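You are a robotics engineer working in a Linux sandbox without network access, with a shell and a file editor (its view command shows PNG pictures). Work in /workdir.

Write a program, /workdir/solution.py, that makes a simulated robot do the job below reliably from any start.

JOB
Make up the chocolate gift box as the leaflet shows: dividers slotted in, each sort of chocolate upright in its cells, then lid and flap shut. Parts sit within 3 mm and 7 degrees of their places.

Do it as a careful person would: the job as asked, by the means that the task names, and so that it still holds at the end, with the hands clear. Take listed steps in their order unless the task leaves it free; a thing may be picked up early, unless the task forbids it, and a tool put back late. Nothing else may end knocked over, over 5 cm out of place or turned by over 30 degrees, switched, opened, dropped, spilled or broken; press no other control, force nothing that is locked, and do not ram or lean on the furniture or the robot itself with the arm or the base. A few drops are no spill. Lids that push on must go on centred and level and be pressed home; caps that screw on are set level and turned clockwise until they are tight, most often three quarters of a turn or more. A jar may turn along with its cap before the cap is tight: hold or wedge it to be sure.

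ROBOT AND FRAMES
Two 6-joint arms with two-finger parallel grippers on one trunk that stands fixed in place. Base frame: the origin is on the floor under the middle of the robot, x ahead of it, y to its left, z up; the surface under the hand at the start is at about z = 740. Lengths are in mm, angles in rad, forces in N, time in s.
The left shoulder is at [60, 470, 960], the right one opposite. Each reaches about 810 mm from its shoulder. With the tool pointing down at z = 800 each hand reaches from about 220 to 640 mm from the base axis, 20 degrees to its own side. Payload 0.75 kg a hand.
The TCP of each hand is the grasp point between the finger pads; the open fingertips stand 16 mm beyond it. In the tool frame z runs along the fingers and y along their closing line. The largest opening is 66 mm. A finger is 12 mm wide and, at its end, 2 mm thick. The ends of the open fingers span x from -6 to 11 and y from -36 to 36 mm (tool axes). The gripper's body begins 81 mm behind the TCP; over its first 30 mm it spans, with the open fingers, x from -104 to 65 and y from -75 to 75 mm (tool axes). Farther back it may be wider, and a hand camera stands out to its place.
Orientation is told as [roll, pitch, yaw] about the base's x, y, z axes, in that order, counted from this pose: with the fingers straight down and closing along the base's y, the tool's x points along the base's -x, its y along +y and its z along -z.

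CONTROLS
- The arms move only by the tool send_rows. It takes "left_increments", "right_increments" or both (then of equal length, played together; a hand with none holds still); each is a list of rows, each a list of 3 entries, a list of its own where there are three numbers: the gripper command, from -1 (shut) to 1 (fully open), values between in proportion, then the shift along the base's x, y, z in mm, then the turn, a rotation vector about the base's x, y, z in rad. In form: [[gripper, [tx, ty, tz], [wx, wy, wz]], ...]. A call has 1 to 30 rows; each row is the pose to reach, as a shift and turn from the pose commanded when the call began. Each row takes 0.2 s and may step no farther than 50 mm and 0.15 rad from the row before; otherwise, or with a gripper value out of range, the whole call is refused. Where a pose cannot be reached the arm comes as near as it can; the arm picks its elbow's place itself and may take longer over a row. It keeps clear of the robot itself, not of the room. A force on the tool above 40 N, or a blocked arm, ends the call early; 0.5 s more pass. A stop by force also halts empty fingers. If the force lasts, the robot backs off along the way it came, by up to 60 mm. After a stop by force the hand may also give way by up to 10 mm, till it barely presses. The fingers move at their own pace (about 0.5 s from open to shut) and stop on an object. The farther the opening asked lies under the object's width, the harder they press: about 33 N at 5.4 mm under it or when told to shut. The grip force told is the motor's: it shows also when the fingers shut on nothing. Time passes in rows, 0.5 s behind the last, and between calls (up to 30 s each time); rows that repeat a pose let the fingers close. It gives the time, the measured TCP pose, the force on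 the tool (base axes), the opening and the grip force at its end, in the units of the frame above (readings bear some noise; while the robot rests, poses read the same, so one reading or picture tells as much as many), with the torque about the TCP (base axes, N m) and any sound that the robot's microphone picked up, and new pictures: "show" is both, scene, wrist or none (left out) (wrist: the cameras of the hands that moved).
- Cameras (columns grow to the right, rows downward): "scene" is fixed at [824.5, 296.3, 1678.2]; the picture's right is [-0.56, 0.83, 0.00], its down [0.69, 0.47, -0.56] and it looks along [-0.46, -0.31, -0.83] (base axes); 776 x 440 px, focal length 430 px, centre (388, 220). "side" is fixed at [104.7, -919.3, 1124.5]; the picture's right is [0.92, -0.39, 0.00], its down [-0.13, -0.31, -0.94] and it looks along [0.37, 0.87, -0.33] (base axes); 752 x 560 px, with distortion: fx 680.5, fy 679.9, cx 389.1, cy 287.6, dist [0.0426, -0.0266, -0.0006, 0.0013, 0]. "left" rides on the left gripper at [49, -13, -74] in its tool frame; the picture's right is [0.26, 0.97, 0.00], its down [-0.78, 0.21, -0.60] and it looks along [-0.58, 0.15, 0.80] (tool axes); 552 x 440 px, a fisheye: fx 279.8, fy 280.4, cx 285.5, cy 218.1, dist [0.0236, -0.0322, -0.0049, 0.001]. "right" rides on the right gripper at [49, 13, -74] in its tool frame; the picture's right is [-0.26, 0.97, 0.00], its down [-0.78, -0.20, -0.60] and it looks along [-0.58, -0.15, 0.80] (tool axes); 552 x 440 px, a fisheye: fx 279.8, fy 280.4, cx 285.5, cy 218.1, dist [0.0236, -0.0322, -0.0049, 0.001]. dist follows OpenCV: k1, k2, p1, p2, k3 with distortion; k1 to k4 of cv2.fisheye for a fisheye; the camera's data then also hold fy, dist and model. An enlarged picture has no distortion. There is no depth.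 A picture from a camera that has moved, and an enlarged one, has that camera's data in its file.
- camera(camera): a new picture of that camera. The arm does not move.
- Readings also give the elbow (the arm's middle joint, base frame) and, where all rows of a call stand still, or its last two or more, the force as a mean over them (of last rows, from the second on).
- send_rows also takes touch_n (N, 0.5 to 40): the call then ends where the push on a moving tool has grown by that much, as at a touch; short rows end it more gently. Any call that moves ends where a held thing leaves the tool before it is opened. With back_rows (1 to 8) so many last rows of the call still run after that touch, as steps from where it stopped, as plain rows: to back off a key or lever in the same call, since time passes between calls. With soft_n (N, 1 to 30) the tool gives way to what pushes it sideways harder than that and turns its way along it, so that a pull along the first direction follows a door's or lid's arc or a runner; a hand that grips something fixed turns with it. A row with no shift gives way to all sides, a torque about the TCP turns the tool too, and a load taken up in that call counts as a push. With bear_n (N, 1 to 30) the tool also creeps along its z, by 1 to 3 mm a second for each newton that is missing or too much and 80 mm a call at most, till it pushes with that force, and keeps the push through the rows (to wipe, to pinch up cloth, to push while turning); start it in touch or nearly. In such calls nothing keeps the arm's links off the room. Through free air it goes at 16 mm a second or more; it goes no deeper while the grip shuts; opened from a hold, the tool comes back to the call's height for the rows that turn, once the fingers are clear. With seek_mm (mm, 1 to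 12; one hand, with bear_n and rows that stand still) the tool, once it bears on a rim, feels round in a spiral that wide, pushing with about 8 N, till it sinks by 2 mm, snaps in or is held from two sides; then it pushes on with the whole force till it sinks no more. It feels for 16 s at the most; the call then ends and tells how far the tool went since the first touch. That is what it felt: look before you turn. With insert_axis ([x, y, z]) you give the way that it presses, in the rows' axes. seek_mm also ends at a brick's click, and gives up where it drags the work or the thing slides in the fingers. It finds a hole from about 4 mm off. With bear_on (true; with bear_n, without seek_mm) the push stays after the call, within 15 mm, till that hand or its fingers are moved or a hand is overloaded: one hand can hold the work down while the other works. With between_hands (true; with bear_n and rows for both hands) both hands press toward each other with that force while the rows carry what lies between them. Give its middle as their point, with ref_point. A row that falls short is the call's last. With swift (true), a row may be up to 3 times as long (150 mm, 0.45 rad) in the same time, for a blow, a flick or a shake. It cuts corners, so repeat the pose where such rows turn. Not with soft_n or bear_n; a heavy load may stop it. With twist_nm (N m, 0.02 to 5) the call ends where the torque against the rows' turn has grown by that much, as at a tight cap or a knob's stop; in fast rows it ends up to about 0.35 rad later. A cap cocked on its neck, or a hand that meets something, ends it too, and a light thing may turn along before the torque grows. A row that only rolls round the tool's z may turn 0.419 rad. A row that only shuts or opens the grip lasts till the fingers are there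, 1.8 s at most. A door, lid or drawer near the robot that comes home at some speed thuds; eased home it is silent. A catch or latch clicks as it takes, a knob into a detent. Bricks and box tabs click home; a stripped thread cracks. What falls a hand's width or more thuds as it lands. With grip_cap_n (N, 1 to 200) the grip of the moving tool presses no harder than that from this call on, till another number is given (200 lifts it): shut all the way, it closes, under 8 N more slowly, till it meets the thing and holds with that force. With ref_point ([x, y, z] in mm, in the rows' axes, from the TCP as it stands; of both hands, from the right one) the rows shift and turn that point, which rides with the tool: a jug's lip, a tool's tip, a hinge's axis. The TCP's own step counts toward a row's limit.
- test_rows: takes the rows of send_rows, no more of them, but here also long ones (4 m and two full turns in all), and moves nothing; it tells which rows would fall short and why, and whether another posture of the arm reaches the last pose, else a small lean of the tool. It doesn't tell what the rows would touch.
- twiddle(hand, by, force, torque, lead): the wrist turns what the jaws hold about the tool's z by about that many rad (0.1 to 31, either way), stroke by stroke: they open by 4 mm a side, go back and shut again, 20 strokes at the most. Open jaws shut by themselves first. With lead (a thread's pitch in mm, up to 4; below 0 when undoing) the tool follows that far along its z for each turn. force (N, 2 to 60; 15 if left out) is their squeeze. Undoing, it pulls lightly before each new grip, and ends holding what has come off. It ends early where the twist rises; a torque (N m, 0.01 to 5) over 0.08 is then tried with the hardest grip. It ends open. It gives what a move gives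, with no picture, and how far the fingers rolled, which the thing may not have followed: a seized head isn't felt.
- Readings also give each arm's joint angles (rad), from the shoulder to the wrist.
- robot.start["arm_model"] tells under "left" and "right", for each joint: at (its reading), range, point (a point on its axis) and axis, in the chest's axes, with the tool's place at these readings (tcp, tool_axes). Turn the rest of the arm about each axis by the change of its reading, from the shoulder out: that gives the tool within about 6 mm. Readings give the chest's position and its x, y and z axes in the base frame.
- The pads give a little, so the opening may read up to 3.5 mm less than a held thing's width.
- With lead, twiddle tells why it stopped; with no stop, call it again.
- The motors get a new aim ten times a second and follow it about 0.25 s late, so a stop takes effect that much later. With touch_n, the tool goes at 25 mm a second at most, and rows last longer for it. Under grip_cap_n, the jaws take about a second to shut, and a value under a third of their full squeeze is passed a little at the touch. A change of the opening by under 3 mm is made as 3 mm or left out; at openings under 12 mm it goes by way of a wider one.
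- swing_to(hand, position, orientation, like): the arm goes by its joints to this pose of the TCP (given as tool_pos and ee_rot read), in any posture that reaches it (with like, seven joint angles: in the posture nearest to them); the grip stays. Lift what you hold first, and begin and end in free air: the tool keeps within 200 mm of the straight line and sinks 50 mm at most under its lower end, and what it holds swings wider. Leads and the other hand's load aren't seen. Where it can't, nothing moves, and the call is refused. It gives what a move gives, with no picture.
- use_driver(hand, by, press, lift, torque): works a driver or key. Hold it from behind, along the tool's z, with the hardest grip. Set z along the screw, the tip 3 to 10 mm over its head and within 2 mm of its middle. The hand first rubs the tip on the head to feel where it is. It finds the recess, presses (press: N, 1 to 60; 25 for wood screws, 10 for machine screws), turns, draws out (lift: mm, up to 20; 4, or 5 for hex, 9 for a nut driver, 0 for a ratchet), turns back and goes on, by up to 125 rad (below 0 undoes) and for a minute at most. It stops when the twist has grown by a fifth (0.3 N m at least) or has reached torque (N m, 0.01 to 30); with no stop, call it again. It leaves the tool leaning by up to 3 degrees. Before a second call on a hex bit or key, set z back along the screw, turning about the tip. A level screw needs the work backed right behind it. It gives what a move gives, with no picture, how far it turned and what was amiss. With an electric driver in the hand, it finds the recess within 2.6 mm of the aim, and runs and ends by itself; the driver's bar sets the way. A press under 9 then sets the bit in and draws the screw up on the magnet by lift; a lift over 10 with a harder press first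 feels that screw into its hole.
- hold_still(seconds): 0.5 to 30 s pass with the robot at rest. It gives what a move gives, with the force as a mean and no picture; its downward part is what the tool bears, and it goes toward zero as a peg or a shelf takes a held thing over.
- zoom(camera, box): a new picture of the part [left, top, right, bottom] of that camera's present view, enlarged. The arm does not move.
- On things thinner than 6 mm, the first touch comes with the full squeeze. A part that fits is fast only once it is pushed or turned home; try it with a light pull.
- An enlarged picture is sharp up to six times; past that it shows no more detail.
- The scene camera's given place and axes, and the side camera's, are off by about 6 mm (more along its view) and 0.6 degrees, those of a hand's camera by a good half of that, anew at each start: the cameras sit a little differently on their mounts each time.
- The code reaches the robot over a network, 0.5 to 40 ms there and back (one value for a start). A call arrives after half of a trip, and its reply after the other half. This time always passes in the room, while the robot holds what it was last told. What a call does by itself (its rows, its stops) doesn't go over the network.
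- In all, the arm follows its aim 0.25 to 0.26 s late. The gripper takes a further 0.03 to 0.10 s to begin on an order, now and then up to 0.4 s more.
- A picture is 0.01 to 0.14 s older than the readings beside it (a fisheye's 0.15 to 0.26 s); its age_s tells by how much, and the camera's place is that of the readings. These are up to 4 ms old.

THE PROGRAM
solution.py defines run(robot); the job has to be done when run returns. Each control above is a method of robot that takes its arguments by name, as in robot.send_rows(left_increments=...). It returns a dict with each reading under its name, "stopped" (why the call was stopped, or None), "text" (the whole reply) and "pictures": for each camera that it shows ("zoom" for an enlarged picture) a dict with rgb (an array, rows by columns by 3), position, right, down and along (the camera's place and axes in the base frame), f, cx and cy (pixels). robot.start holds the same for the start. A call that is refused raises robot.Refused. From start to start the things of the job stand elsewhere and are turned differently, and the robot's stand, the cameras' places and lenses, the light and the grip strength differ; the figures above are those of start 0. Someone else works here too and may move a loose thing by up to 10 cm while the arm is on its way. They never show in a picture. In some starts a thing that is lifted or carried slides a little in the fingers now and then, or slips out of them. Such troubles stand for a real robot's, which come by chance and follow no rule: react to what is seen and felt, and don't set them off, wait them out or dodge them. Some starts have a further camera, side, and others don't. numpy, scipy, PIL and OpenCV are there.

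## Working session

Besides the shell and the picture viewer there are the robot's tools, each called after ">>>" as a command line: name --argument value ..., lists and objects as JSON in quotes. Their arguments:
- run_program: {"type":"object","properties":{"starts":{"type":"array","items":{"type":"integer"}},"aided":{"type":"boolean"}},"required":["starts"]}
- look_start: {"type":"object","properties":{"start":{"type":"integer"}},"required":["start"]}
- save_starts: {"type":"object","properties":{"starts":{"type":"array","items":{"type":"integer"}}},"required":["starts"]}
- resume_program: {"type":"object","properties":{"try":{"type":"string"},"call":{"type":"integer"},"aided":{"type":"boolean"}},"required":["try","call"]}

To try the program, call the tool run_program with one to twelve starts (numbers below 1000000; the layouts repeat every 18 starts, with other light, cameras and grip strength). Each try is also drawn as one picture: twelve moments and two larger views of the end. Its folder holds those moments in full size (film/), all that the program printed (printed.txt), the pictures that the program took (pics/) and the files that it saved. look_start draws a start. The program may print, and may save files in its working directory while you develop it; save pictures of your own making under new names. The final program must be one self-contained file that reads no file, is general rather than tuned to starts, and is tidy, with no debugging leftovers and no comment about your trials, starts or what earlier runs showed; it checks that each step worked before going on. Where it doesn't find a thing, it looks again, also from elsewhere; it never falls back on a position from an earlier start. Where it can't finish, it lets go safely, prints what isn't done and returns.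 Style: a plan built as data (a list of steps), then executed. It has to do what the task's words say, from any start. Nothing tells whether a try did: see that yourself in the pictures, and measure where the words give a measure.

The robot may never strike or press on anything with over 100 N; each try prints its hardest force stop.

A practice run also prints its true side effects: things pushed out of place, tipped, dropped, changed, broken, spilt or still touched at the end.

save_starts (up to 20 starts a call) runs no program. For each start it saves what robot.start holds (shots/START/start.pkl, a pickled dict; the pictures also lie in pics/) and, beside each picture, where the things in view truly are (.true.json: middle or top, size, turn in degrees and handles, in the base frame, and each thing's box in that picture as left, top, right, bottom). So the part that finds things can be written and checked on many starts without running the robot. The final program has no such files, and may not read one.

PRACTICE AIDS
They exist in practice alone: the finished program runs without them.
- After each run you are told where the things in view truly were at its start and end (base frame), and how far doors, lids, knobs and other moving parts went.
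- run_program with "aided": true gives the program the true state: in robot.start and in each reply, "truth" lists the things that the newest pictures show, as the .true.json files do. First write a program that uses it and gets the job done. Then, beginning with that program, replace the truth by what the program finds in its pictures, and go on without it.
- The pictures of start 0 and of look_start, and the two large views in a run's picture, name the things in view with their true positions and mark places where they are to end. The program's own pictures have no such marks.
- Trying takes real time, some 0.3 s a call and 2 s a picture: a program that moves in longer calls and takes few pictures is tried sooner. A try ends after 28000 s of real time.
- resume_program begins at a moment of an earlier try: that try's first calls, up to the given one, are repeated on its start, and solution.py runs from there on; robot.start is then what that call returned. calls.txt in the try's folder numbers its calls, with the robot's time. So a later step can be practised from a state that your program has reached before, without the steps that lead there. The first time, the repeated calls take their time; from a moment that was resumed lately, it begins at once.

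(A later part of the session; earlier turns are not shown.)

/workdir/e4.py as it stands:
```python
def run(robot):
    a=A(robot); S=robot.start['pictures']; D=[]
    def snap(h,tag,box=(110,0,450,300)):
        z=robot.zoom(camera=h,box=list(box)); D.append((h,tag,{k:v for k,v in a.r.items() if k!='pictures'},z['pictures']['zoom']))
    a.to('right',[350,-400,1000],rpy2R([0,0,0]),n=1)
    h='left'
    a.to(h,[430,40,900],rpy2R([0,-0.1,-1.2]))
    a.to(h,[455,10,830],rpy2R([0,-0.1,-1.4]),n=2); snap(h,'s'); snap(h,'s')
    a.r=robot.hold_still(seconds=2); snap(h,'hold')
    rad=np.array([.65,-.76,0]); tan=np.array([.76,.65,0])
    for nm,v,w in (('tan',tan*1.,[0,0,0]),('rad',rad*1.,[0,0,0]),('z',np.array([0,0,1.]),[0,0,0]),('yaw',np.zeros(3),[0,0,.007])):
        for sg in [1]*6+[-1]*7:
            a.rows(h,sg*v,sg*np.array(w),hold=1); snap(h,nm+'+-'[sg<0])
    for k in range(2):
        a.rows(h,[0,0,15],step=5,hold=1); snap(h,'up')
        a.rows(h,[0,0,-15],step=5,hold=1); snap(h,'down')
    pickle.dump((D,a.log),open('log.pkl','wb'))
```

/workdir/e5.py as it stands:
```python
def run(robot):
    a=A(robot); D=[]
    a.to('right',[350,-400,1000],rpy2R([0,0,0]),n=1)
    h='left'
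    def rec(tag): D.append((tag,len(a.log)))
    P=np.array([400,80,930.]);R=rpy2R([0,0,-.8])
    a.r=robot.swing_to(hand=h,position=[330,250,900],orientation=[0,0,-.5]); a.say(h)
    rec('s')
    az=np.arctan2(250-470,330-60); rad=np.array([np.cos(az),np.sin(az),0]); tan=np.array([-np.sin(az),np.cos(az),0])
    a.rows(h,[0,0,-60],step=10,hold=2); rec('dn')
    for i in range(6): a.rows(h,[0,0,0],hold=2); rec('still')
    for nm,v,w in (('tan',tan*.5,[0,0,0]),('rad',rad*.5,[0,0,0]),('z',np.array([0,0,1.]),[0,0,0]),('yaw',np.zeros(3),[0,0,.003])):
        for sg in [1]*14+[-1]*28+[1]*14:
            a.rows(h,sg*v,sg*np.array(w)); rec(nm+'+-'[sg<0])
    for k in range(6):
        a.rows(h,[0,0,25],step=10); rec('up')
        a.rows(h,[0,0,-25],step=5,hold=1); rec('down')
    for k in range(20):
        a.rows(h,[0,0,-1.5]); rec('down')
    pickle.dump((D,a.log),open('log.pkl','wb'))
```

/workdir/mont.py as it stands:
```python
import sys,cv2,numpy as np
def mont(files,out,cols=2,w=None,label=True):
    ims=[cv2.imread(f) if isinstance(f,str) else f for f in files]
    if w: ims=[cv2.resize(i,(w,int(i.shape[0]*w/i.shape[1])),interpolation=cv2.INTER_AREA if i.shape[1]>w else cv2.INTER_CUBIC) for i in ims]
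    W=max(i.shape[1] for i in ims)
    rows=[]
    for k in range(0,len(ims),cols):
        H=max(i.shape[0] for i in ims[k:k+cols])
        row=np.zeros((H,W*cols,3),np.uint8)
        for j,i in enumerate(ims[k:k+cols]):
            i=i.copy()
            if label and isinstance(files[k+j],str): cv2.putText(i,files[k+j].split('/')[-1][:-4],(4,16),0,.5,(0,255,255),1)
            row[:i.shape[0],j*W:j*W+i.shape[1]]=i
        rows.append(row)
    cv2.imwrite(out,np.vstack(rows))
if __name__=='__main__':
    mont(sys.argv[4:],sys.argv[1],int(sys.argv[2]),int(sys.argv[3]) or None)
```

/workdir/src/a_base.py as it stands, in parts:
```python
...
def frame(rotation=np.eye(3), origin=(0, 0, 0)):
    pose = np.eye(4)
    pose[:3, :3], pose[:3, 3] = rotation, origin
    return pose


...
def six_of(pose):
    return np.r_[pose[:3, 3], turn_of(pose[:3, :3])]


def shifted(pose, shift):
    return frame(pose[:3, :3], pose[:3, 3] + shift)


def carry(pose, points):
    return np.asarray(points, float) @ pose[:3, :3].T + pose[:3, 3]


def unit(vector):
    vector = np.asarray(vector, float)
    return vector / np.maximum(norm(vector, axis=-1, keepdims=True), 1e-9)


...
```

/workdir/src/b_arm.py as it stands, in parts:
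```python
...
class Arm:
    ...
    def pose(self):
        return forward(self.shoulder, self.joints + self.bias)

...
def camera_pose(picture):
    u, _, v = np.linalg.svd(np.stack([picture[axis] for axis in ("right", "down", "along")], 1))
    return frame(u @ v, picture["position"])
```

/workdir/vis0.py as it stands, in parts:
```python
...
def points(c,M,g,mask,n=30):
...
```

>>> run_program --starts '[0,5,12,17,2,16]' --aided true

```text
start 0: the program ran to its end; ended at 66 s after 70 calls; force stops 0; side effects: none; picture: runs/017_start0/film.png
truly, at the start (base frame, mm): chocolate gift box middle [475.0, 34.0, 757.0], turned -80.0 degrees; long divider middle [532.0, 323.0, 766.0], turned -93.0 degrees; long divider middle [491.0, 326.0, 766.0], turned -93.0 degrees; short divider middle [449.0, 328.0, 766.0], turned -93.0 degrees; short divider middle [407.0, 330.0, 766.0], turned -93.0 degrees; short divider middle [365.0, 332.0, 766.0], turned -93.0 degrees; foiled chocolate middle [636.0, -387.0, 753.0], turned -88.0 degrees; star chocolate middle [476.0, -288.0, 767.0], turned 47.0 degrees; nut chocolate middle [491.0, -343.0, 767.0], turned 0.0 degrees; star chocolate middle [287.0, -111.0, 752.0], turned 23.0 degrees; nut chocolate middle [426.0, -252.0, 767.0], turned -105.0 degrees; foiled chocolate middle [310.0, -347.0, 753.0], turned 58.0 degrees; foiled chocolate middle [296.0, -467.0, 753.0], turned 146.0 degrees; nut chocolate middle [575.0, -321.0, 752.0], turned 78.0 degrees; star chocolate middle [382.0, -315.0, 767.0], turned 129.0 degrees; nut chocolate middle [278.0, -242.0, 752.0], turned -123.0 degrees
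truly, at the end (base frame, mm): chocolate gift box middle [475.0, 34.0, 757.0], turned -80.0 degrees; long divider middle [532.0, 323.0, 766.0], turned -93.0 degrees; long divider middle [491.0, 326.0, 766.0], turned -93.0 degrees; short divider middle [449.0, 328.0, 766.0], turned -93.0 degrees; short divider middle [407.0, 330.0, 766.0], turned -93.0 degrees; short divider middle [365.0, 332.0, 766.0], turned -93.0 degrees; foiled chocolate middle [636.0, -387.0, 753.0], turned -88.0 degrees; star chocolate middle [476.0, -288.0, 767.0], turned 47.0 degrees; nut chocolate middle [491.0, -343.0, 767.0], turned 0.0 degrees; star chocolate middle [287.0, -111.0, 752.0], turned 23.0 degrees; nut chocolate middle [426.0, -252.0, 767.0], turned -105.0 degrees; foiled chocolate middle [310.0, -347.0, 753.0], turned 58.0 degrees; foiled chocolate middle [296.0, -467.0, 753.0], turned 146.0 degrees; nut chocolate middle [575.0, -321.0, 752.0], turned 78.0 degrees; star chocolate middle [382.0, -315.0, 767.0], turned 129.0 degrees; nut chocolate middle [278.0, -242.0, 752.0], turned -123.0 degrees
128.7 275.8 275.8 (552, 552, 3)

start 5: the program ran to its end; ended at 55 s after 62 calls; force stops 0; side effects: none; picture: runs/017_start5/film.png
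truly, at the start (base frame, mm): chocolate gift box middle [409.0, 64.0, 757.0], turned 6.0 degrees; long divider middle [536.0, 306.0, 766.0], turned -103.0 degrees; long divider middle [495.0, 316.0, 766.0], turned -103.0 degrees; short divider middle [454.0, 325.0, 766.0], turned -103.0 degrees; short divider middle [414.0, 335.0, 766.0], turned -103.0 degrees; short divider middle [373.0, 344.0, 766.0], turned -103.0 degrees; foiled chocolate middle [262.0, -239.0, 754.0], turned -71.0 degrees; star chocolate middle [318.0, -400.0, 752.0], turned 163.0 degrees; nut chocolate middle [295.0, -311.0, 752.0], turned 32.0 degrees; star chocolate middle [512.0, -239.0, 767.0], turned -91.0 degrees; nut chocolate middle [436.0, -205.0, 767.0], turned 81.0 degrees; foiled chocolate middle [440.0, -304.0, 768.0], turned 71.0 degrees; foiled chocolate middle [587.0, -279.0, 753.0], turned 91.0 degrees; nut chocolate middle [507.0, -328.0, 767.0], turned 24.0 degrees; star chocolate middle [606.0, -355.0, 753.0], turned -92.0 degrees; nut chocolate middle [450.0, -79.0, 752.0], turned 46.0 degrees
truly, at the end (base frame, mm): chocolate gift box middle [409.0, 64.0, 757.0], turned 6.0 degrees; long divider middle [536.0, 306.0, 766.0], turned -103.0 degrees; long divider middle [495.0, 316.0, 766.0], turned -103.0 degrees; short divider middle [454.0, 325.0, 766.0], turned -103.0 degrees; short divider middle [414.0, 335.0, 766.0], turned -103.0 degrees; short divider middle [373.0, 344.0, 766.0], turned -103.0 degrees; foiled chocolate middle [262.0, -239.0, 754.0], turned -71.0 degrees; star chocolate middle [318.0, -400.0, 752.0], turned 163.0 degrees; nut chocolate middle [295.0, -311.0, 752.0], turned 32.0 degrees; star chocolate middle [512.0, -239.0, 767.0], turned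 -91.0 degrees; nut chocolate middle [436.0, -205.0, 767.0], turned 81.0 degrees; foiled chocolate middle [440.0, -304.0, 768.0], turned 71.0 degrees; foiled chocolate middle [587.0, -279.0, 753.0], turned 91.0 degrees; nut chocolate middle [507.0, -328.0, 767.0], turned 24.0 degrees; star chocolate middle [606.0, -355.0, 753.0], turned -92.0 degrees; nut chocolate middle [450.0, -79.0, 752.0], turned 46.0 degrees
128.7 275.8 275.8 (552, 552, 3)

start 12: the program ran to its end; ended at 63 s after 66 calls; force stops 0; side effects: none; picture: runs/017_start12/film.png
truly, at the start (base frame, mm): chocolate gift box middle [407.0, 43.0, 757.0], turned 33.0 degrees; long divider middle [542.0, 330.0, 766.0], turned -99.0 degrees; long divider middle [501.0, 337.0, 766.0], turned -99.0 degrees; short divider middle [460.0, 343.0, 766.0], turned -99.0 degrees; short divider middle [418.0, 350.0, 766.0], turned -99.0 degrees; short divider middle [377.0, 357.0, 766.0], turned -99.0 degrees; foiled chocolate middle [301.0, -182.0, 754.0], turned 90.0 degrees; star chocolate middle [506.0, -319.0, 767.0], turned 27.0 degrees; nut chocolate middle [377.0, -308.0, 767.0], turned -60.0 degrees; star chocolate middle [476.0, -452.0, 753.0], turned 11.0 degrees; nut chocolate middle [404.0, -104.0, 753.0], turned 179.0 degrees; foiled chocolate middle [452.0, -295.0, 768.0], turned -123.0 degrees; foiled chocolate middle [559.0, -332.0, 768.0], turned -92.0 degrees; nut chocolate middle [321.0, -374.0, 752.0], turned -16.0 degrees; star chocolate middle [293.0, -325.0, 753.0], turned -95.0 degrees; nut chocolate middle [596.0, -200.0, 753.0], turned 95.0 degrees
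truly, at the end (base frame, mm): chocolate gift box middle [407.0, 43.0, 757.0], turned 33.0 degrees; long divider middle [542.0, 330.0, 766.0], turned -99.0 degrees; long divider middle [501.0, 337.0, 766.0], turned -99.0 degrees; short divider middle [460.0, 343.0, 766.0], turned -99.0 degrees; short divider middle [418.0, 350.0, 766.0], turned -99.0 degrees; short divider middle [377.0, 357.0, 766.0], turned -99.0 degrees; foiled chocolate middle [301.0, -182.0, 754.0], turned 90.0 degrees; star chocolate middle [506.0, -319.0, 767.0], turned 27.0 degrees; nut chocolate middle [377.0, -308.0, 767.0], turned -60.0 degrees; star chocolate middle [476.0, -452.0, 753.0], turned 11.0 degrees; nut chocolate middle [404.0, -104.0, 753.0], turned 179.0 degrees; foiled chocolate middle [452.0, -295.0, 768.0], turned -123.0 degrees; foiled chocolate middle [559.0, -332.0, 768.0], turned -92.0 degrees; nut chocolate middle [321.0, -374.0, 752.0], turned -16.0 degrees; star chocolate middle [293.0, -325.0, 753.0], turned -95.0 degrees; nut chocolate middle [596.0, -200.0, 753.0], turned 95.0 degrees
128.7 275.8 275.8 (552, 552, 3)

start 17: the program ran to its end; ended at 58 s after 62 calls; force stops 0; side effects: none; picture: runs/017_start17/film.png
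truly, at the start (base frame, mm): chocolate gift box middle [384.0, 78.0, 757.0], turned -71.0 degrees; long divider middle [490.0, 353.0, 766.0], turned -100.0 degrees; long divider middle [449.0, 361.0, 766.0], turned -100.0 degrees; short divider middle [407.0, 369.0, 766.0], turned -100.0 degrees; short divider middle [366.0, 376.0, 766.0], turned -100.0 degrees; short divider middle [325.0, 384.0, 766.0], turned -100.0 degrees; foiled chocolate middle [236.0, -133.0, 753.0], turned 135.0 degrees; star chocolate middle [272.0, -248.0, 752.0], turned 118.0 degrees; nut chocolate middle [490.0, -328.0, 767.0], turned 161.0 degrees; star chocolate middle [427.0, -44.0, 753.0], turned 16.0 degrees; nut chocolate middle [505.0, -100.0, 767.0], turned -132.0 degrees; foiled chocolate middle [528.0, -190.0, 753.0], turned 8.0 degrees; foiled chocolate middle [453.0, -270.0, 768.0], turned 88.0 degrees; nut chocolate middle [584.0, -268.0, 752.0], turned -10.0 degrees; star chocolate middle [360.0, -254.0, 767.0], turned 119.0 degrees; nut chocolate middle [417.0, -178.0, 767.0], turned -8.0 degrees
truly, at the end (base frame, mm): chocolate gift box middle [384.0, 78.0, 757.0], turned -71.0 degrees; long divider middle [490.0, 353.0, 766.0], turned -100.0 degrees; long divider middle [449.0, 361.0, 766.0], turned -100.0 degrees; short divider middle [407.0, 369.0, 766.0], turned -100.0 degrees; short divider middle [366.0, 376.0, 766.0], turned -100.0 degrees; short divider middle [325.0, 384.0, 766.0], turned -100.0 degrees; foiled chocolate middle [236.0, -133.0, 753.0], turned 135.0 degrees; star chocolate middle [272.0, -248.0, 752.0], turned 118.0 degrees; nut chocolate middle [490.0, -328.0, 767.0], turned 161.0 degrees; star chocolate middle [427.0, -44.0, 753.0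], turned 16.0 degrees; nut chocolate middle [505.0, -100.0, 767.0], turned -132.0 degrees; foiled chocolate middle [528.0, -190.0, 753.0], turned 8.0 degrees; foiled chocolate middle [453.0, -270.0, 768.0], turned 88.0 degrees; nut chocolate middle [584.0, -268.0, 752.0], turned -10.0 degrees; star chocolate middle [360.0, -254.0, 767.0], turned 119.0 degrees; nut chocolate middle [417.0, -178.0, 767.0], turned -8.0 degrees
128.7 275.8 275.8 (552, 552, 3)

start 2: the program ran to its end; ended at 53 s after 58 calls; force stops 0; side effects: none; picture: runs/017_start2/film.png
truly, at the start (base frame, mm): chocolate gift box middle [465.0, 182.0, 757.0], turned -119.0 degrees; long divider middle [530.0, 445.0, 766.0], turned -96.0 degrees; long divider middle [488.0, 449.0, 766.0], turned -96.0 degrees; short divider middle [446.0, 454.0, 766.0], turned -96.0 degrees; short divider middle [405.0, 458.0, 766.0], turned -96.0 degrees; short divider middle [363.0, 462.0, 766.0], turned -96.0 degrees; foiled chocolate middle [489.0, -71.0, 768.0], turned 70.0 degrees; star chocolate middle [300.0, -144.0, 753.0], turned -91.0 degrees; nut chocolate middle [456.0, -149.0, 767.0], turned 44.0 degrees; star chocolate middle [361.0, -31.0, 767.0], turned -15.0 degrees; nut chocolate middle [514.0, -27.0, 767.0], turned -90.0 degrees; foiled chocolate middle [324.0, -217.0, 753.0], turned 24.0 degrees; foiled chocolate middle [406.0, -118.0, 768.0], turned 59.0 degrees; nut chocolate middle [468.0, -206.0, 767.0], turned 131.0 degrees; star chocolate middle [584.0, -181.0, 752.0], turned 72.0 degrees; nut chocolate middle [413.0, 87.0, 752.0], turned -65.0 degrees
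truly, at the end (base frame, mm): chocolate gift box middle [465.0, 182.0, 757.0], turned -119.0 degrees; long divider middle [530.0, 445.0, 766.0], turned -96.0 degrees; long divider middle [488.0, 449.0, 766.0], turned -96.0 degrees; short divider middle [446.0, 454.0, 766.0], turned -96.0 degrees; short divider middle [405.0, 458.0, 766.0], turned -96.0 degrees; short divider middle [363.0, 462.0, 766.0], turned -96.0 degrees; foiled chocolate middle [489.0, -71.0, 768.0], turned 70.0 degrees; star chocolate middle [300.0, -144.0, 753.0], turned -91.0 degrees; nut chocolate middle [456.0, -149.0, 767.0], turned 44.0 degrees; star chocolate middle [361.0, -31.0, 767.0], turned -15.0 degrees; nut chocolate middle [514.0, -27.0, 767.0], turned -90.0 degrees; foiled chocolate middle [324.0, -217.0, 753.0], turned 24.0 degrees; foiled chocolate middle [406.0, -118.0, 768.0], turned 59.0 degrees; nut chocolate middle [468.0, -206.0, 767.0], turned 131.0 degrees; star chocolate middle [584.0, -181.0, 752.0], turned 72.0 degrees; nut chocolate middle [413.0, 87.0, 752.0], turned -65.0 degrees
128.7 275.8 275.8 (552, 552, 3)

start 16: the program ran to its end; ended at 53 s after 58 calls; force stops 0; side effects: none; picture: runs/017_start16/film.png
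truly, at the start (base frame, mm): chocolate gift box middle [394.0, 142.0, 757.0], turned 110.0 degrees; long divider middle [537.0, 427.0, 766.0], turned -81.0 degrees; long divider middle [496.0, 420.0, 766.0], turned -81.0 degrees; short divider middle [454.0, 414.0, 766.0], turned -81.0 degrees; short divider middle [413.0, 407.0, 766.0], turned -81.0 degrees; short divider middle [371.0, 401.0, 766.0], turned -81.0 degrees; foiled chocolate middle [470.0, -132.0, 768.0], turned -94.0 degrees; star chocolate middle [604.0, -187.0, 753.0], turned -85.0 degrees; nut chocolate middle [526.0, -260.0, 767.0], turned 20.0 degrees; star chocolate middle [344.0, -69.0, 767.0], turned -137.0 degrees; nut chocolate middle [390.0, 10.0, 753.0], turned 2.0 degrees; foiled chocolate middle [464.0, -214.0, 768.0], turned -143.0 degrees; foiled chocolate middle [576.0, -261.0, 753.0], turned -5.0 degrees; nut chocolate middle [383.0, -302.0, 767.0], turned -73.0 degrees; star chocolate middle [311.0, -344.0, 753.0], turned -34.0 degrees; nut chocolate middle [563.0, -20.0, 753.0], turned 3.0 degrees
truly, at the end (base frame, mm): chocolate gift box middle [394.0, 142.0, 757.0], turned 110.0 degrees; long divider middle [537.0, 427.0, 766.0], turned -81.0 degrees; long divider middle [496.0, 420.0, 766.0], turned -81.0 degrees; short divider middle [454.0, 414.0, 766.0], turned -81.0 degrees; short divider middle [413.0, 407.0, 766.0], turned -81.0 degrees; short divider middle [371.0, 401.0, 766.0], turned -81.0 degrees; foiled chocolate middle [470.0, -132.0, 768.0], turned -94.0 degrees; star chocolate middle [604.0, -187.0, 753.0], turned -85.0 degrees; nut chocolate middle [526.0, -260.0, 767.0], turned 20.0 degrees; star chocolate middle [344.0, -69.0, 767.0], turned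 -137.0 degrees; nut chocolate middle [390.0, 10.0, 753.0], turned 2.0 degrees; foiled chocolate middle [464.0, -214.0, 768.0], turned -143.0 degrees; foiled chocolate middle [576.0, -261.0, 753.0], turned -5.0 degrees; nut chocolate middle [383.0, -302.0, 767.0], turned -73.0 degrees; star chocolate middle [311.0, -344.0, 753.0], turned -34.0 degrees; nut chocolate middle [563.0, -20.0, 753.0], turned 3.0 degrees
128.7 275.8 275.8 (552, 552, 3)
```

```bash
cd /workdir && python3 - <<'E'
import pickle,cv2,numpy as np
from mont import mont
D=pickle.load(open('runs/017_start0/log.pkl','rb'))['D']
for d in D[:10]: print(d['tag'] if isinstance(d['tag'],str) else 'choc',d['pic']['f'],d['pic']['cx'],d['pic']['cy'],d['pic']['rgb'].shape,d['width'])
mont([d['pic']['rgb'][:,:,::-1] for d in D[:12]],'v/a.png',4,440)
import json,glob
s=set()
for f in glob.glob('runs/00[78]_start0/pics/*zoom.json'):
    j=json.load(open(f)); s.add((j['f'],j['cx'],j['cy']))
print(sorted(s)[:8])
E
grep -n "zoom(" e3.py e4.py e5.py | cut -c1-200
```

```text
survey 128.7 275.8 275.8 (552, 552, 3) 66.1
finger 444.6 288.3 292.0 (552, 552, 3) 66.1
finger 444.6 288.3 292.0 (552, 552, 3) 30.1
survey 128.7 275.8 275.8 (552, 552, 3) 66.1
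survey 128.7 275.8 275.8 (552, 552, 3) 66.1
survey 128.7 275.8 275.8 (552, 552, 3) 66.1
finger 444.6 288.3 292.0 (552, 552, 3) 66.1
finger 444.6 288.3 292.0 (552, 552, 3) 30.1
finger 444.6 288.3 292.0 (552, 552, 3) 10.1
choc 128.7 275.8 275.8 (552, 552, 3) 55.8
[(262.7, 289.8, 358.0), (287.9, 289.7, 405.4), (369.6, 289.4, 381.1), (884.5, 296.0, 411.2), (5685.9, 152.4, -349.1), (5685.9, 413.3, 259.4), (5691.1, 678.4, -929.8), (5691.1, 840.6, 660.8)]
e3.py:5:        z=robot.zoom(camera=h,box=list(box)); D.append((h,tag,{k:v for k,v in a.r.items() if k!='pictures'},z['pictures']['zoom']))
e4.py:4:        z=robot.zoom(camera=h,box=list(box)); D.append((h,tag,{k:v for k,v in a.r.items() if k!='pictures'},z['pictures']['zoom']))
```

View /workdir/v/a.png

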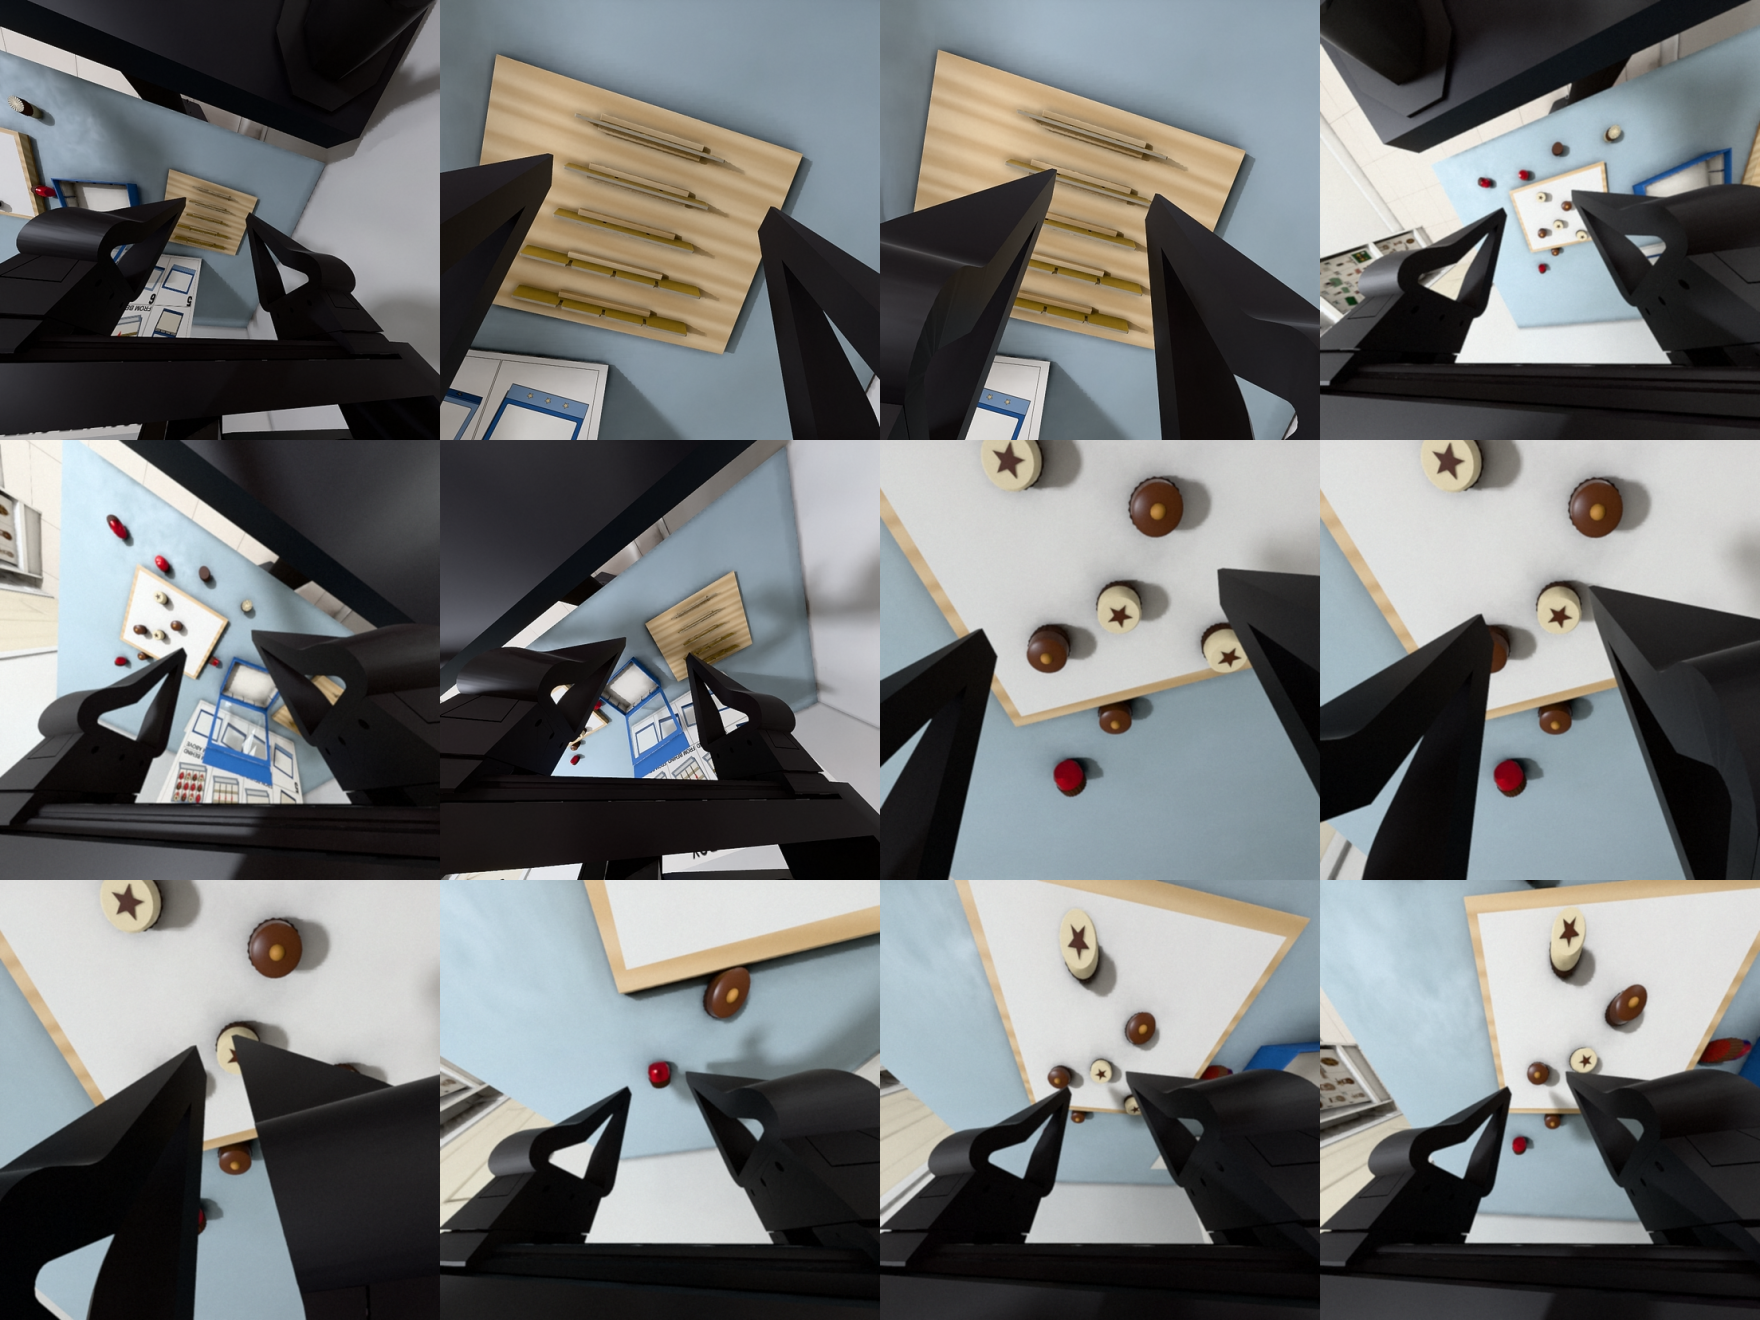

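```bash
cd /workdir && cat > src/c_view.py <<'E'


# ------------------------------------------------------------------ pictures and edge fitting

class View:
    """An enlarged picture, with the best estimate of the camera's pose."""

    def __init__(self, picture, pose):
        self.rgb = cv2.GaussianBlur(picture["rgb"].astype(np.float32), (0, 0), 0.7)
        self.focal, self.centre = picture["f"], np.array([picture["cx"], picture["cy"]])
        self.size = np.array(self.rgb.shape[1::-1])
        self.pose = pose
        self.hidden = np.zeros(self.rgb.shape[:2], np.float32)
        red, _, blue = np.moveaxis(self.rgb, -1, 0)
        self.tone = (blue - red) / (blue + red + 12)            # blue high, gold low
        self.light = np.sqrt(self.rgb.mean(-1) / 255)

    def pixel(self, seen):
        """Pixels of points given in the camera's frame."""
        return seen[..., :2] / np.maximum(seen[..., 2:], 3.0) * self.focal + self.centre

    def spot(self, points):
        return self.pixel(carry(inv(self.pose), points))

    def ray(self, pixels):
        return np.concatenate([(pixels - self.centre) / self.focal, np.ones_like(pixels[..., :1])], -1)

    def ground(self, pixels, height):
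        """Where the pixels' rays meet a level plane."""
        rays = self.ray(np.asarray(pixels, float)) @ self.pose[:3, :3].T
        return self.pose[:3, 3] + rays * (height - self.pose[2, 3]) / np.minimum(rays[..., 2:], -1e-3)

    def clear(self, pixels):
        inside = ((pixels > 3) & (pixels < self.size - 4)).all(-1)
        return inside & (sample(self.hidden, pixels) < 0.1)

    def hide(self, seen):
        """Marks the outline of these points, in the camera's frame, as covered."""
        if (seen[:, 2] > 3).any():
            outline = np.clip(self.pixel(seen), -2e4, 2e4).astype(np.int32)
            cv2.fillConvexPoly(self.hidden, cv2.convexHull(outline), 1.0)


def sample(image, pixels):
    if pixels.size == 0:
        return np.zeros(pixels.shape[:-1] + image.shape[2:], np.float32)
    grid = pixels.reshape(len(pixels), -1, 2).astype(np.float32)
    values = cv2.remap(image, grid, None, cv2.INTER_LINEAR, borderMode=cv2.BORDER_REPLICATE)
    return values.reshape(pixels.shape[:-1] + image.shape[2:])


def steepest(profiles, offsets, reach):
    """Where each profile rises most, favouring the middle, and by how much."""
    rise, offsets = profiles[:, 4:] - profiles[:, :-4], offsets[2:-2]
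    best = (rise * np.exp(-0.5 * (offsets / reach) ** 2))[:, 1:-1].argmax(1) + 1
    rows = np.arange(len(best))
    before, peak, after = rise[rows, best - 1], rise[rows, best], rise[rows, best + 1]
    fine = np.clip(0.5 * (before - after) / np.minimum(before - 2 * peak + after, -1e-6), -1, 1)
    return offsets[best] + 0.5 * fine, peak


@dataclass
class Edges:
    """Points on a model's edges, with the places where a picture shows them."""
    view: View
    points: np.ndarray
    pixels: np.ndarray
    normals: np.ndarray
    expected: int

    def misses(self, pose):
        return ((self.view.pixel(carry(pose, self.points)) - self.pixels) * self.normals).sum(1)

    def agreeing(self, pose):
        return int((abs(self.misses(pose)) < 1.2).sum())


def find_edges(view, image, points, pixels, normals, reach, least):
    """Looks along each normal for the place where the image rises."""
    offsets = np.arange(-reach - 2, reach + 2.01, 0.5)
    profiles = sample(image, pixels[:, None] + normals[:, None] * offsets[:, None])
    offset, rise = steepest(profiles, offsets, reach)
    found = rise > least
    return Edges(view, points[found], (pixels + normals * offset[:, None])[found], normals[found], len(points))


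def fit(place, finders, spread, reaches):
    """Fits parameters so that models lie on their edges.

    place(x) gives each finder's model pose in its camera; spread is how far each parameter may be off.
    Returns the parameters, their uncertainty, and the edges that were found.
    """
    spread = np.asarray(spread, float)
    x = np.zeros(len(spread))
    for reach in reaches:
        found = [finder(pose, reach) for finder, pose in zip(finders, place(x * spread))]
        scale = max(0.5, reach / 6)

        def misses(x):
            gaps = np.concatenate([edges.misses(pose) for edges, pose in zip(found, place(x * spread))])
            return np.r_[np.sign(gaps) * np.sqrt(np.log1p((gaps / scale) ** 2)) * 0.5, x]

        result = least_squares(misses, x, method="lm", max_nfev=12 * (len(x) + 1), xtol=1e-4, ftol=1e-4)
        x = result.x
    doubt = np.sqrt(np.diag(inv(result.jac.T @ result.jac))) * spread
    return x * spread, doubt, found
E
cat > t6.py <<'E'
import pickle,sys
exec(open('src/a_base.py').read()+open('src/b_arm.py').read()+open('src/c_view.py').read())
np.set_printoptions(precision=2,suppress=True,linewidth=170)
def corners(g,side,width):
    xa,xb,t,xa2,xb2,i2,o2,y0=g
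    return np.array([[x,side*(width/2+y0+y),z] for xs,ys,z in (((xa,xb),(0,t),16),((xa2,xb2),(i2,o2),-4)) for x in xs for y in ys])
def outline(view,pose,g,width):
    out=[]
    for side in (-1,1):
        V=corners(g,side,width);U=view.pixel(carry(pose,V));h=cv2.convexHull(U.astype(np.float32),returnPoints=False)[:,0]
        for a,b in zip(h,np.roll(h,-1)):
            if min(a,b)>3: continue
            d=U[b]-U[a];n=int(norm(d)/3)
            nr=unit(d[::-1]*[1,-1]); nr*=np.sign(nr@(U[a]-U.mean(0)))
            for s in (np.arange(n)+.5)/max(n,1): out.append((side,a,b,s,nr))
    return out
def pts(o,g,width):
    C={s:corners(g,s,width) for s in(-1,1)}
    return np.array([C[s][a]*(1-t)+C[s][b]*t for s,a,b,t,n in o])
groups=[]
for st in (0,5,12,17,2,16):
    D=pickle.load(open(f'runs/017_start{st}/log.pkl','rb'))['D']
    for h in('left','right'):
        ds=[d for d in D if d['tag']=='finger' and d['hand']==h and d['width']>20]
        lens=inv(ds[0]['read'])@camera_pose(ds[0]['pic'])
        groups.append(dict(st=st,h=h,lens=lens,views=[(View(d['pic'],None),d['width']) for d in ds],x=np.zeros(3)))
g=np.array([-6,6,2,-12,12,1.5,9,0.])
def place(G,x): return inv(shifted(G['lens'],x))
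for it,reach in enumerate((30,20,12,6,4,3,3)):
    for G in groups:
        G['m']=[]
        for v,w in G['views']:
            M=place(G,G['x']);o=outline(v,M,g,w);P=pts(o,g,w);U=v.pixel(carry(M,P));N=np.array([q[4] for q in o])
            e=find_edges(v,v.light,np.arange(len(o)),U,N,reach,.08)
            G['m'].append(([o[i] for i in e.points],e))
    def res(z):
        gg=g.copy()
        if it>1: gg[1:]=z[:7]; gg[0]=-gg[1]
        r=[(z[:7]-g[1:])*.01]
        for k,G in enumerate(groups):
            x=z[7+3*k:10+3*k];M=place(G,x);r.append(x*.05)
            for (v,w),(o,e) in zip(G['views'],G['m']):
                r.append(((v.pixel(carry(M,pts(o,gg,w)))-e.pixels)*e.normals).sum(1))
        return np.concatenate(r)
    r=least_squares(res,np.r_[g[1:],np.concatenate([G['x'] for G in groups])],loss='cauchy',f_scale=max(.5,reach/6),max_nfev=8)
    if it>1: g[1:]=r.x[:7];g[0]=-g[1]
    for k,G in enumerate(groups): G['x']=r.x[7+3*k:10+3*k]
    print(reach,g,np.median(abs(r.fun)),(abs(r.fun)<1).mean())
for G in groups: print(G['st'],G['h'],G['lens'][:3,3],G['x'])
print(np.mean([G['x'] for G in groups],0))
ims=[]
for G in groups[:4]:
    for v,w in G['views']:
        im=cv2.resize(np.sqrt(v.rgb[150:400,:,::-1]/255)*255,None,fx=1.6,fy=1.6).astype(np.uint8)
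        for u in v.pixel(carry(place(G,G['x']),pts(outline(v,place(G,G['x']),g,w),g,w))): cv2.circle(im,tuple(((u-[0,150]+.5)*1.6-.5).round().astype(int).tolist()),1,(0,0,255),-1)
        ims.append(im)
from mont import mont
mont(ims[:4],'v/a.png',2)
E
time python3 t6.py
```

```text
30 [ -6.    6.    2.  -12.   12.    1.5   9.    0. ] 2.3997326273425017 0.21701164294954722
20 [ -6.    6.    2.  -12.   12.    1.5   9.    0. ] 1.8876434494553227 0.22564265312599174
12 [ -5.6    5.6    2.77 -12.21  10.29   2.23   9.66  -0.25] 0.8222878144329487 0.5679519595448799
6 [ -4.98   4.98   2.05 -12.1    8.86   1.99  11.15  -0.08] 0.2769772001498212 0.8578199052132701
4 [ -4.96   4.96   1.72 -12.15   8.66   2.01  11.33  -0.09] 0.24028064089243306 0.9064702114029468
3 [ -4.96   4.96   1.7  -12.13   8.66   2.01  11.33  -0.08] 0.24379815397182447 0.9077809798270894
3 [ -4.96   4.96   1.7  -12.13   8.66   2.01  11.34  -0.08] 0.2379609244073488 0.9078104993597952
0 left [ 48.88 -13.55 -73.85] [ 4.93  1.44 -2.89]
0 right [ 48.12  13.32 -73.18] [-4.19  1.48  1.15]
5 left [ 48.58 -11.9  -74.02] [ 0.52 -2.68  0.28]
5 right [ 48.95  12.46 -73.78] [ 0.16 -2.53  3.37]
12 left [ 47.53 -12.65 -74.16] [ 0.01 -0.47 -0.14]
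12 right [ 49.45  13.2  -73.47] [-1.69  0.88 -4.49]
17 left [ 47.82 -12.7  -74.4 ] [-3.44 -1.28 -4.87]
17 right [ 48.82  13.15 -73.59] [-0.04  0.22 -1.56]
2 left [ 47.72 -12.55 -74.53] [-7.03 -3.35  0.89]
2 right [ 49.5   13.01 -73.61] [-2.67  3.72 -1.71]
16 left [ 49.11 -12.65 -73.83] [-0.89 -5.09 -4.18]
16 right [ 48.74  12.31 -73.93] [-0.67  3.67 -4.21]
[-1.25 -0.33 -1.53]
real	0m12.606s
user	0m16.414s
sys	0m0.132s
```

View /workdir/v/a.png

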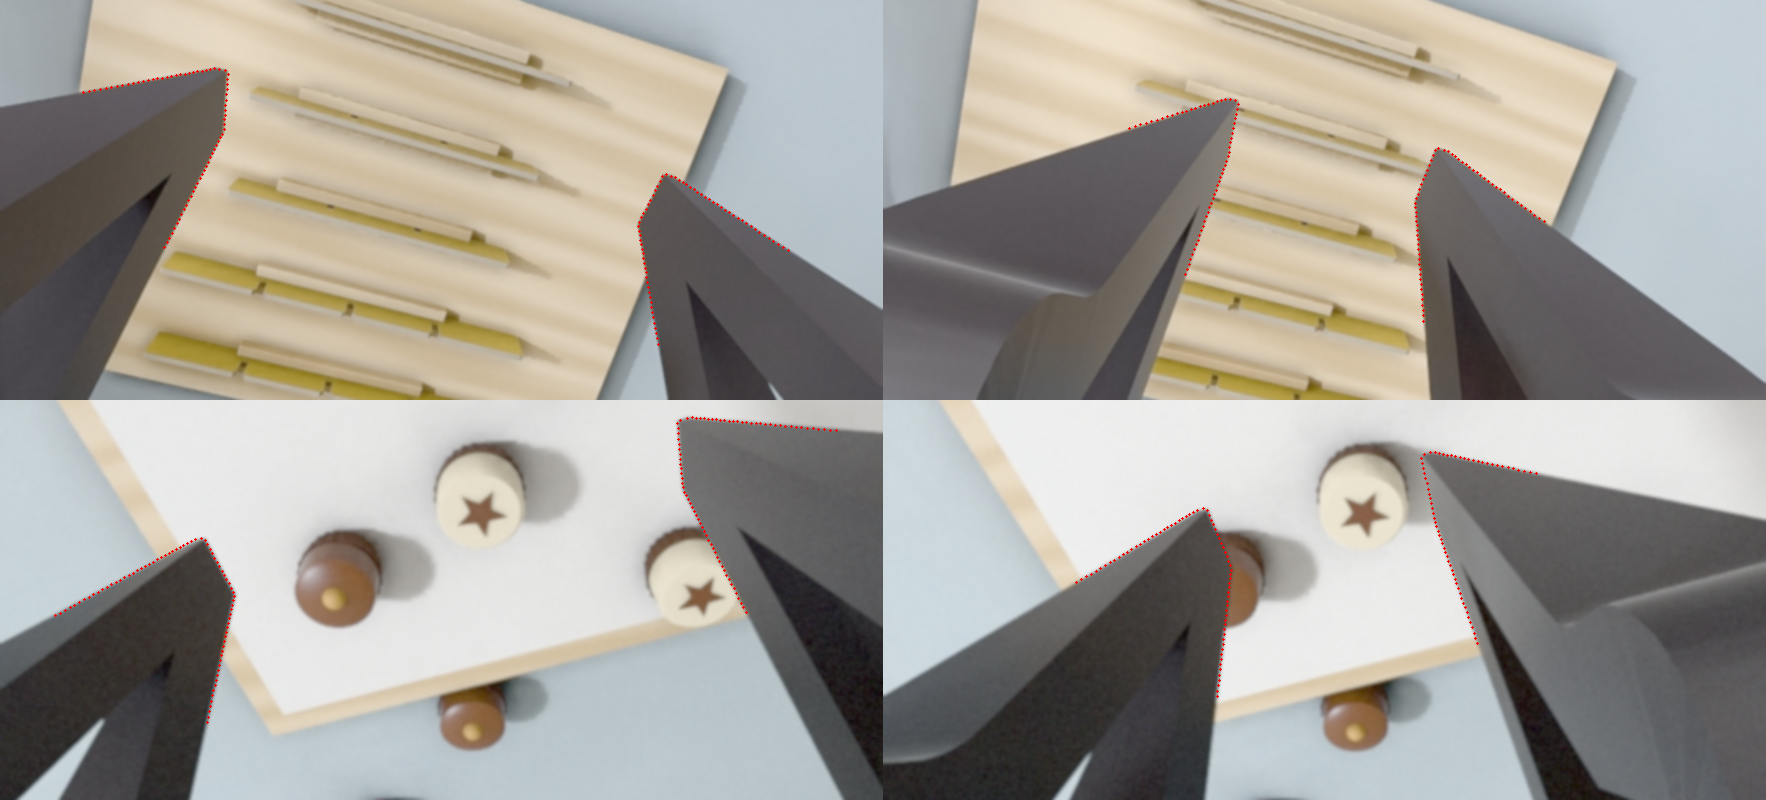

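```bash
cd /workdir && cat > t7.py <<'E'
import pickle,sys,json,glob
exec(open('src/a_base.py').read()+open('src/b_arm.py').read()+open('src/c_view.py').read())
from mont import mont
np.set_printoptions(precision=2,suppress=True,linewidth=170)
D=pickle.load(open(f'runs/017_start0/log.pkl','rb'))['D']
X=np.array([six_of(inv(inv(D[3]['read'])@camera_pose(D[3]['pic']))@inv(d['read'])@camera_pose(d['pic'])) for d in D if d['hand']=='right'])
print('lens spread within run',X.std(0)*[1,1,1,1000,1000,1000])
print('div tilts',{t['tilt'] for f in glob.glob('shots/*/pics/*.true.json') for t in (lambda j: j if isinstance(j,list) else j['things'])(json.load(open(f))) if 'divider' in t['name']})
S=[pickle.load(open(f,'rb')) for f in glob.glob('shots/*/start.pkl')]
for h in('left','right'):
    P=np.array([s[h+'_tool_pos']+s[h+'_ee_rot'] for s in S]);print(h,P.min(0),P.max(0))
SECT=np.array([[16,-5,5,0,1.8],[-4,-12,10,2,10.5],[-22,-17,16,3.5,20],[-42,-24,23,5,33],[-80,-24,23,5,30]])
ims=[]
for k,off in ((0,[4.93,1.44,-2.89]),(2,[4.93,1.44,-2.89]),(9,[-4.19,1.48,1.15]),(8,[-4.19,1.48,1.15])):
    d=D[k];v=View(d['pic'],None);M=inv(shifted(inv(d['read'])@camera_pose(d['pic']),off))
    im=(np.sqrt(v.rgb[:,:,::-1]/255)*255).astype(np.uint8).copy()
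    for s in(-1,1):
        for a,b in zip(SECT,SECT[1:]):
            V=np.array([[x,s*(d['width']/2+y),c[0]] for c in(a,b) for x in c[1:3] for y in c[3:]])
            cv2.polylines(im,[cv2.convexHull(v.pixel(carry(M,V)).astype(np.int32))],True,(0,0,255),1)
    ims.append(im)
for st in (0,5,12,17,2,16):
    d=pickle.load(open(f'runs/017_start{st}/log.pkl','rb'))['D'][1];ims.append(d['pic']['rgb'][:,:,::-1])
mont(ims,'v/a.png',5,380)
E
python3 t7.py
```

```text
lens spread within run [0.27 0.2  0.17 0.62 0.77 0.95]
div tilts {0}
left [266.    31.8  975.4    0.01   0.01  -0.01] [ 386.4   226.5  1077.9     0.02    0.02    0.  ]
right [ 261.9  -744.4   981.8    -0.02    0.01   -0.01] [ 444.8   -82.1  1083.1     0.02    0.02    0.01]
```

View /workdir/v/a.png

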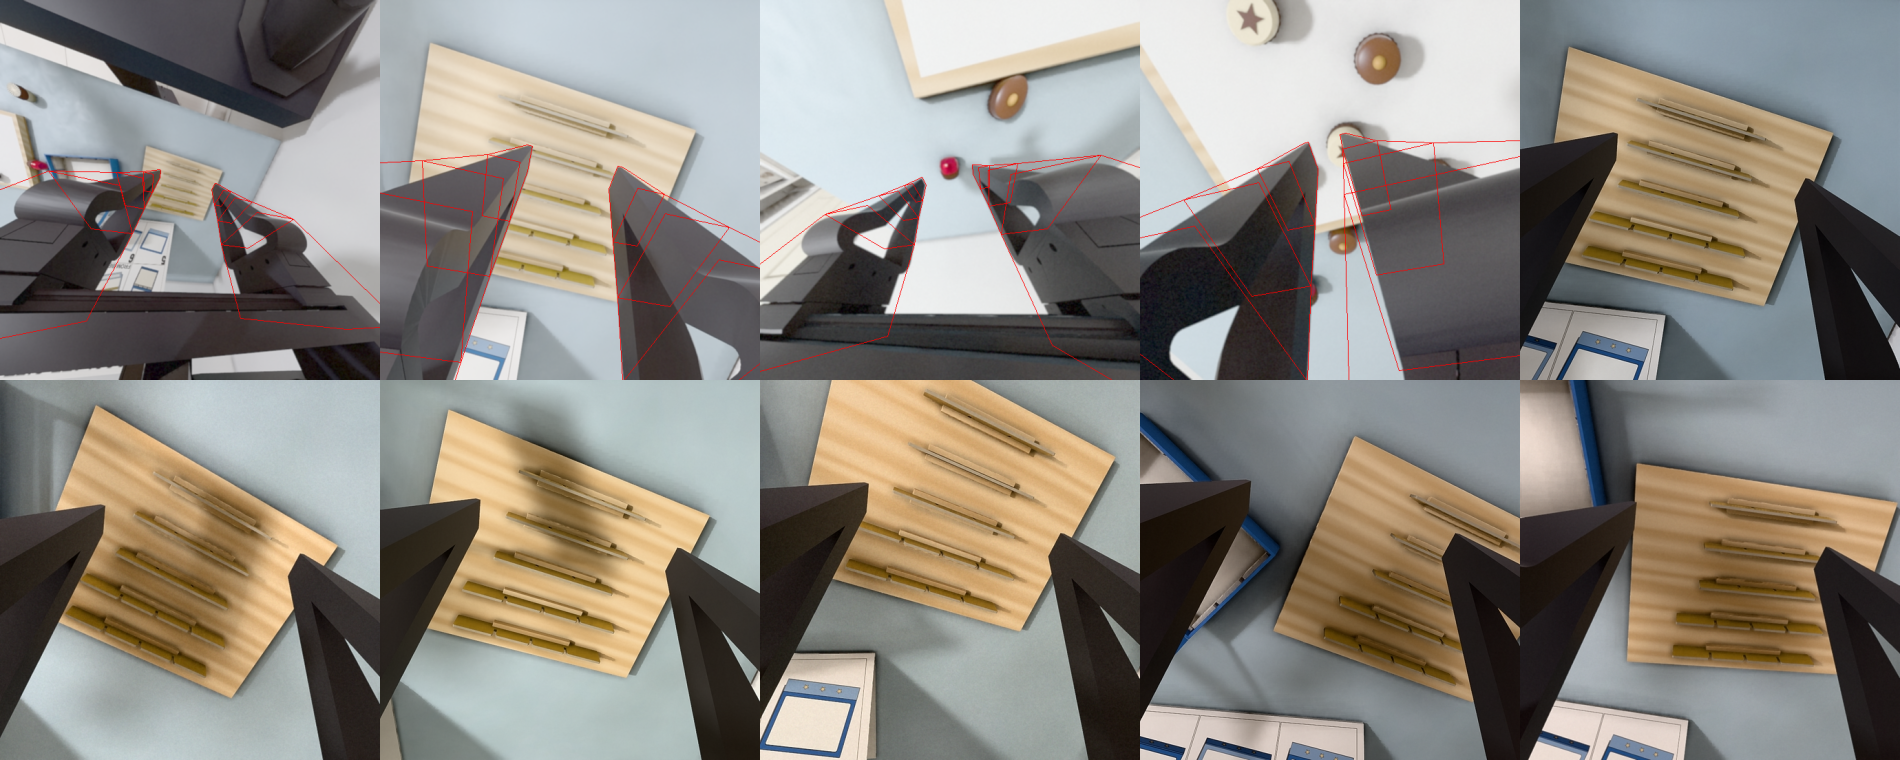

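```bash
cd /workdir && cat > t8.py <<'E'
import pickle,sys,json,glob
exec(open('src/a_base.py').read()+open('src/b_arm.py').read()+open('src/c_view.py').read())
from mont import mont
np.set_printoptions(precision=2,suppress=True,linewidth=170)
def chroma(rgb):
    l=np.log(rgb+4);return np.stack([l[...,0]-l[...,1],l[...,2]-l[...,1]],-1)
def mode(c,ok):
    H,xe,ye=np.histogram2d(c[ok][:,0],c[ok][:,1],bins=60,range=[[-.4,.2],[-.25,.35]]);H=cv2.GaussianBlur(H,(0,0),1);i,j=np.unravel_index(H.argmax(),H.shape);return np.array([xe[i]+.005,ye[j]+.005])
ims=[]
for st in (0,5,12,17,2,16):
    D=pickle.load(open(f'runs/017_start{st}/log.pkl','rb'))['D']
    out=[]
    for k in (1,2,6,7,9,10,11):
        v=View(D[k]['pic'],None);c=chroma(v.rgb);ok=(v.rgb.mean(-1)>70)&(v.rgb.max(-1)<240)
        out.append(mode(c,ok))
    print(st,np.ravel(out))
    for ks,t in(((1,),out[0]),((6,7),None)):
        c=np.concatenate([chroma(View(D[k]['pic'],None).rgb)[View(D[k]['pic'],None).rgb.max(-1)>45] for k in ks])
        if t is None: t=out[4]
        H=np.histogram2d(*(c-t).T[::-1],bins=300,range=[[-2,1],[-1.,2]])[0]
        im=cv2.applyColorMap(np.clip(np.log1p(H)*45,0,255).astype(np.uint8),cv2.COLORMAP_INFERNO)
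        for a in range(0,300,50): im[a,::4]=200;im[::4,a]=200
        ims.append(im)
mont(ims[::2]+ims[1::2],'v/a.png',6)
E
python3 t8.py
```

```text
0 [-0.1   0.08 -0.1   0.07 -0.   -0.01 -0.   -0.01 -0.1   0.04 -0.   -0.01 -0.1   0.04]
5 [-0.05  0.01 -0.05  0.01 -0.05  0.04 -0.05  0.04  0.09 -0.02 -0.05  0.04  0.06  0.01]
12 [-0.07 -0.01 -0.07 -0.01 -0.01 -0.01 -0.01 -0.01 -0.01 -0.02 -0.01 -0.02 -0.02 -0.01]
17 [-0.04 -0.02 -0.04 -0.02  0.02 -0.04  0.02 -0.04  0.02 -0.04  0.02 -0.04  0.02 -0.04]
2 [-0.04  0.03 -0.04  0.03 -0.05 -0.04 -0.05 -0.04  0.06 -0.1  -0.04 -0.04 -0.05 -0.04]
16 [-0.04  0.03 -0.04  0.03 -0.05  0.04 -0.05  0.04  0.06 -0.01 -0.04  0.04 -0.04  0.04]
```

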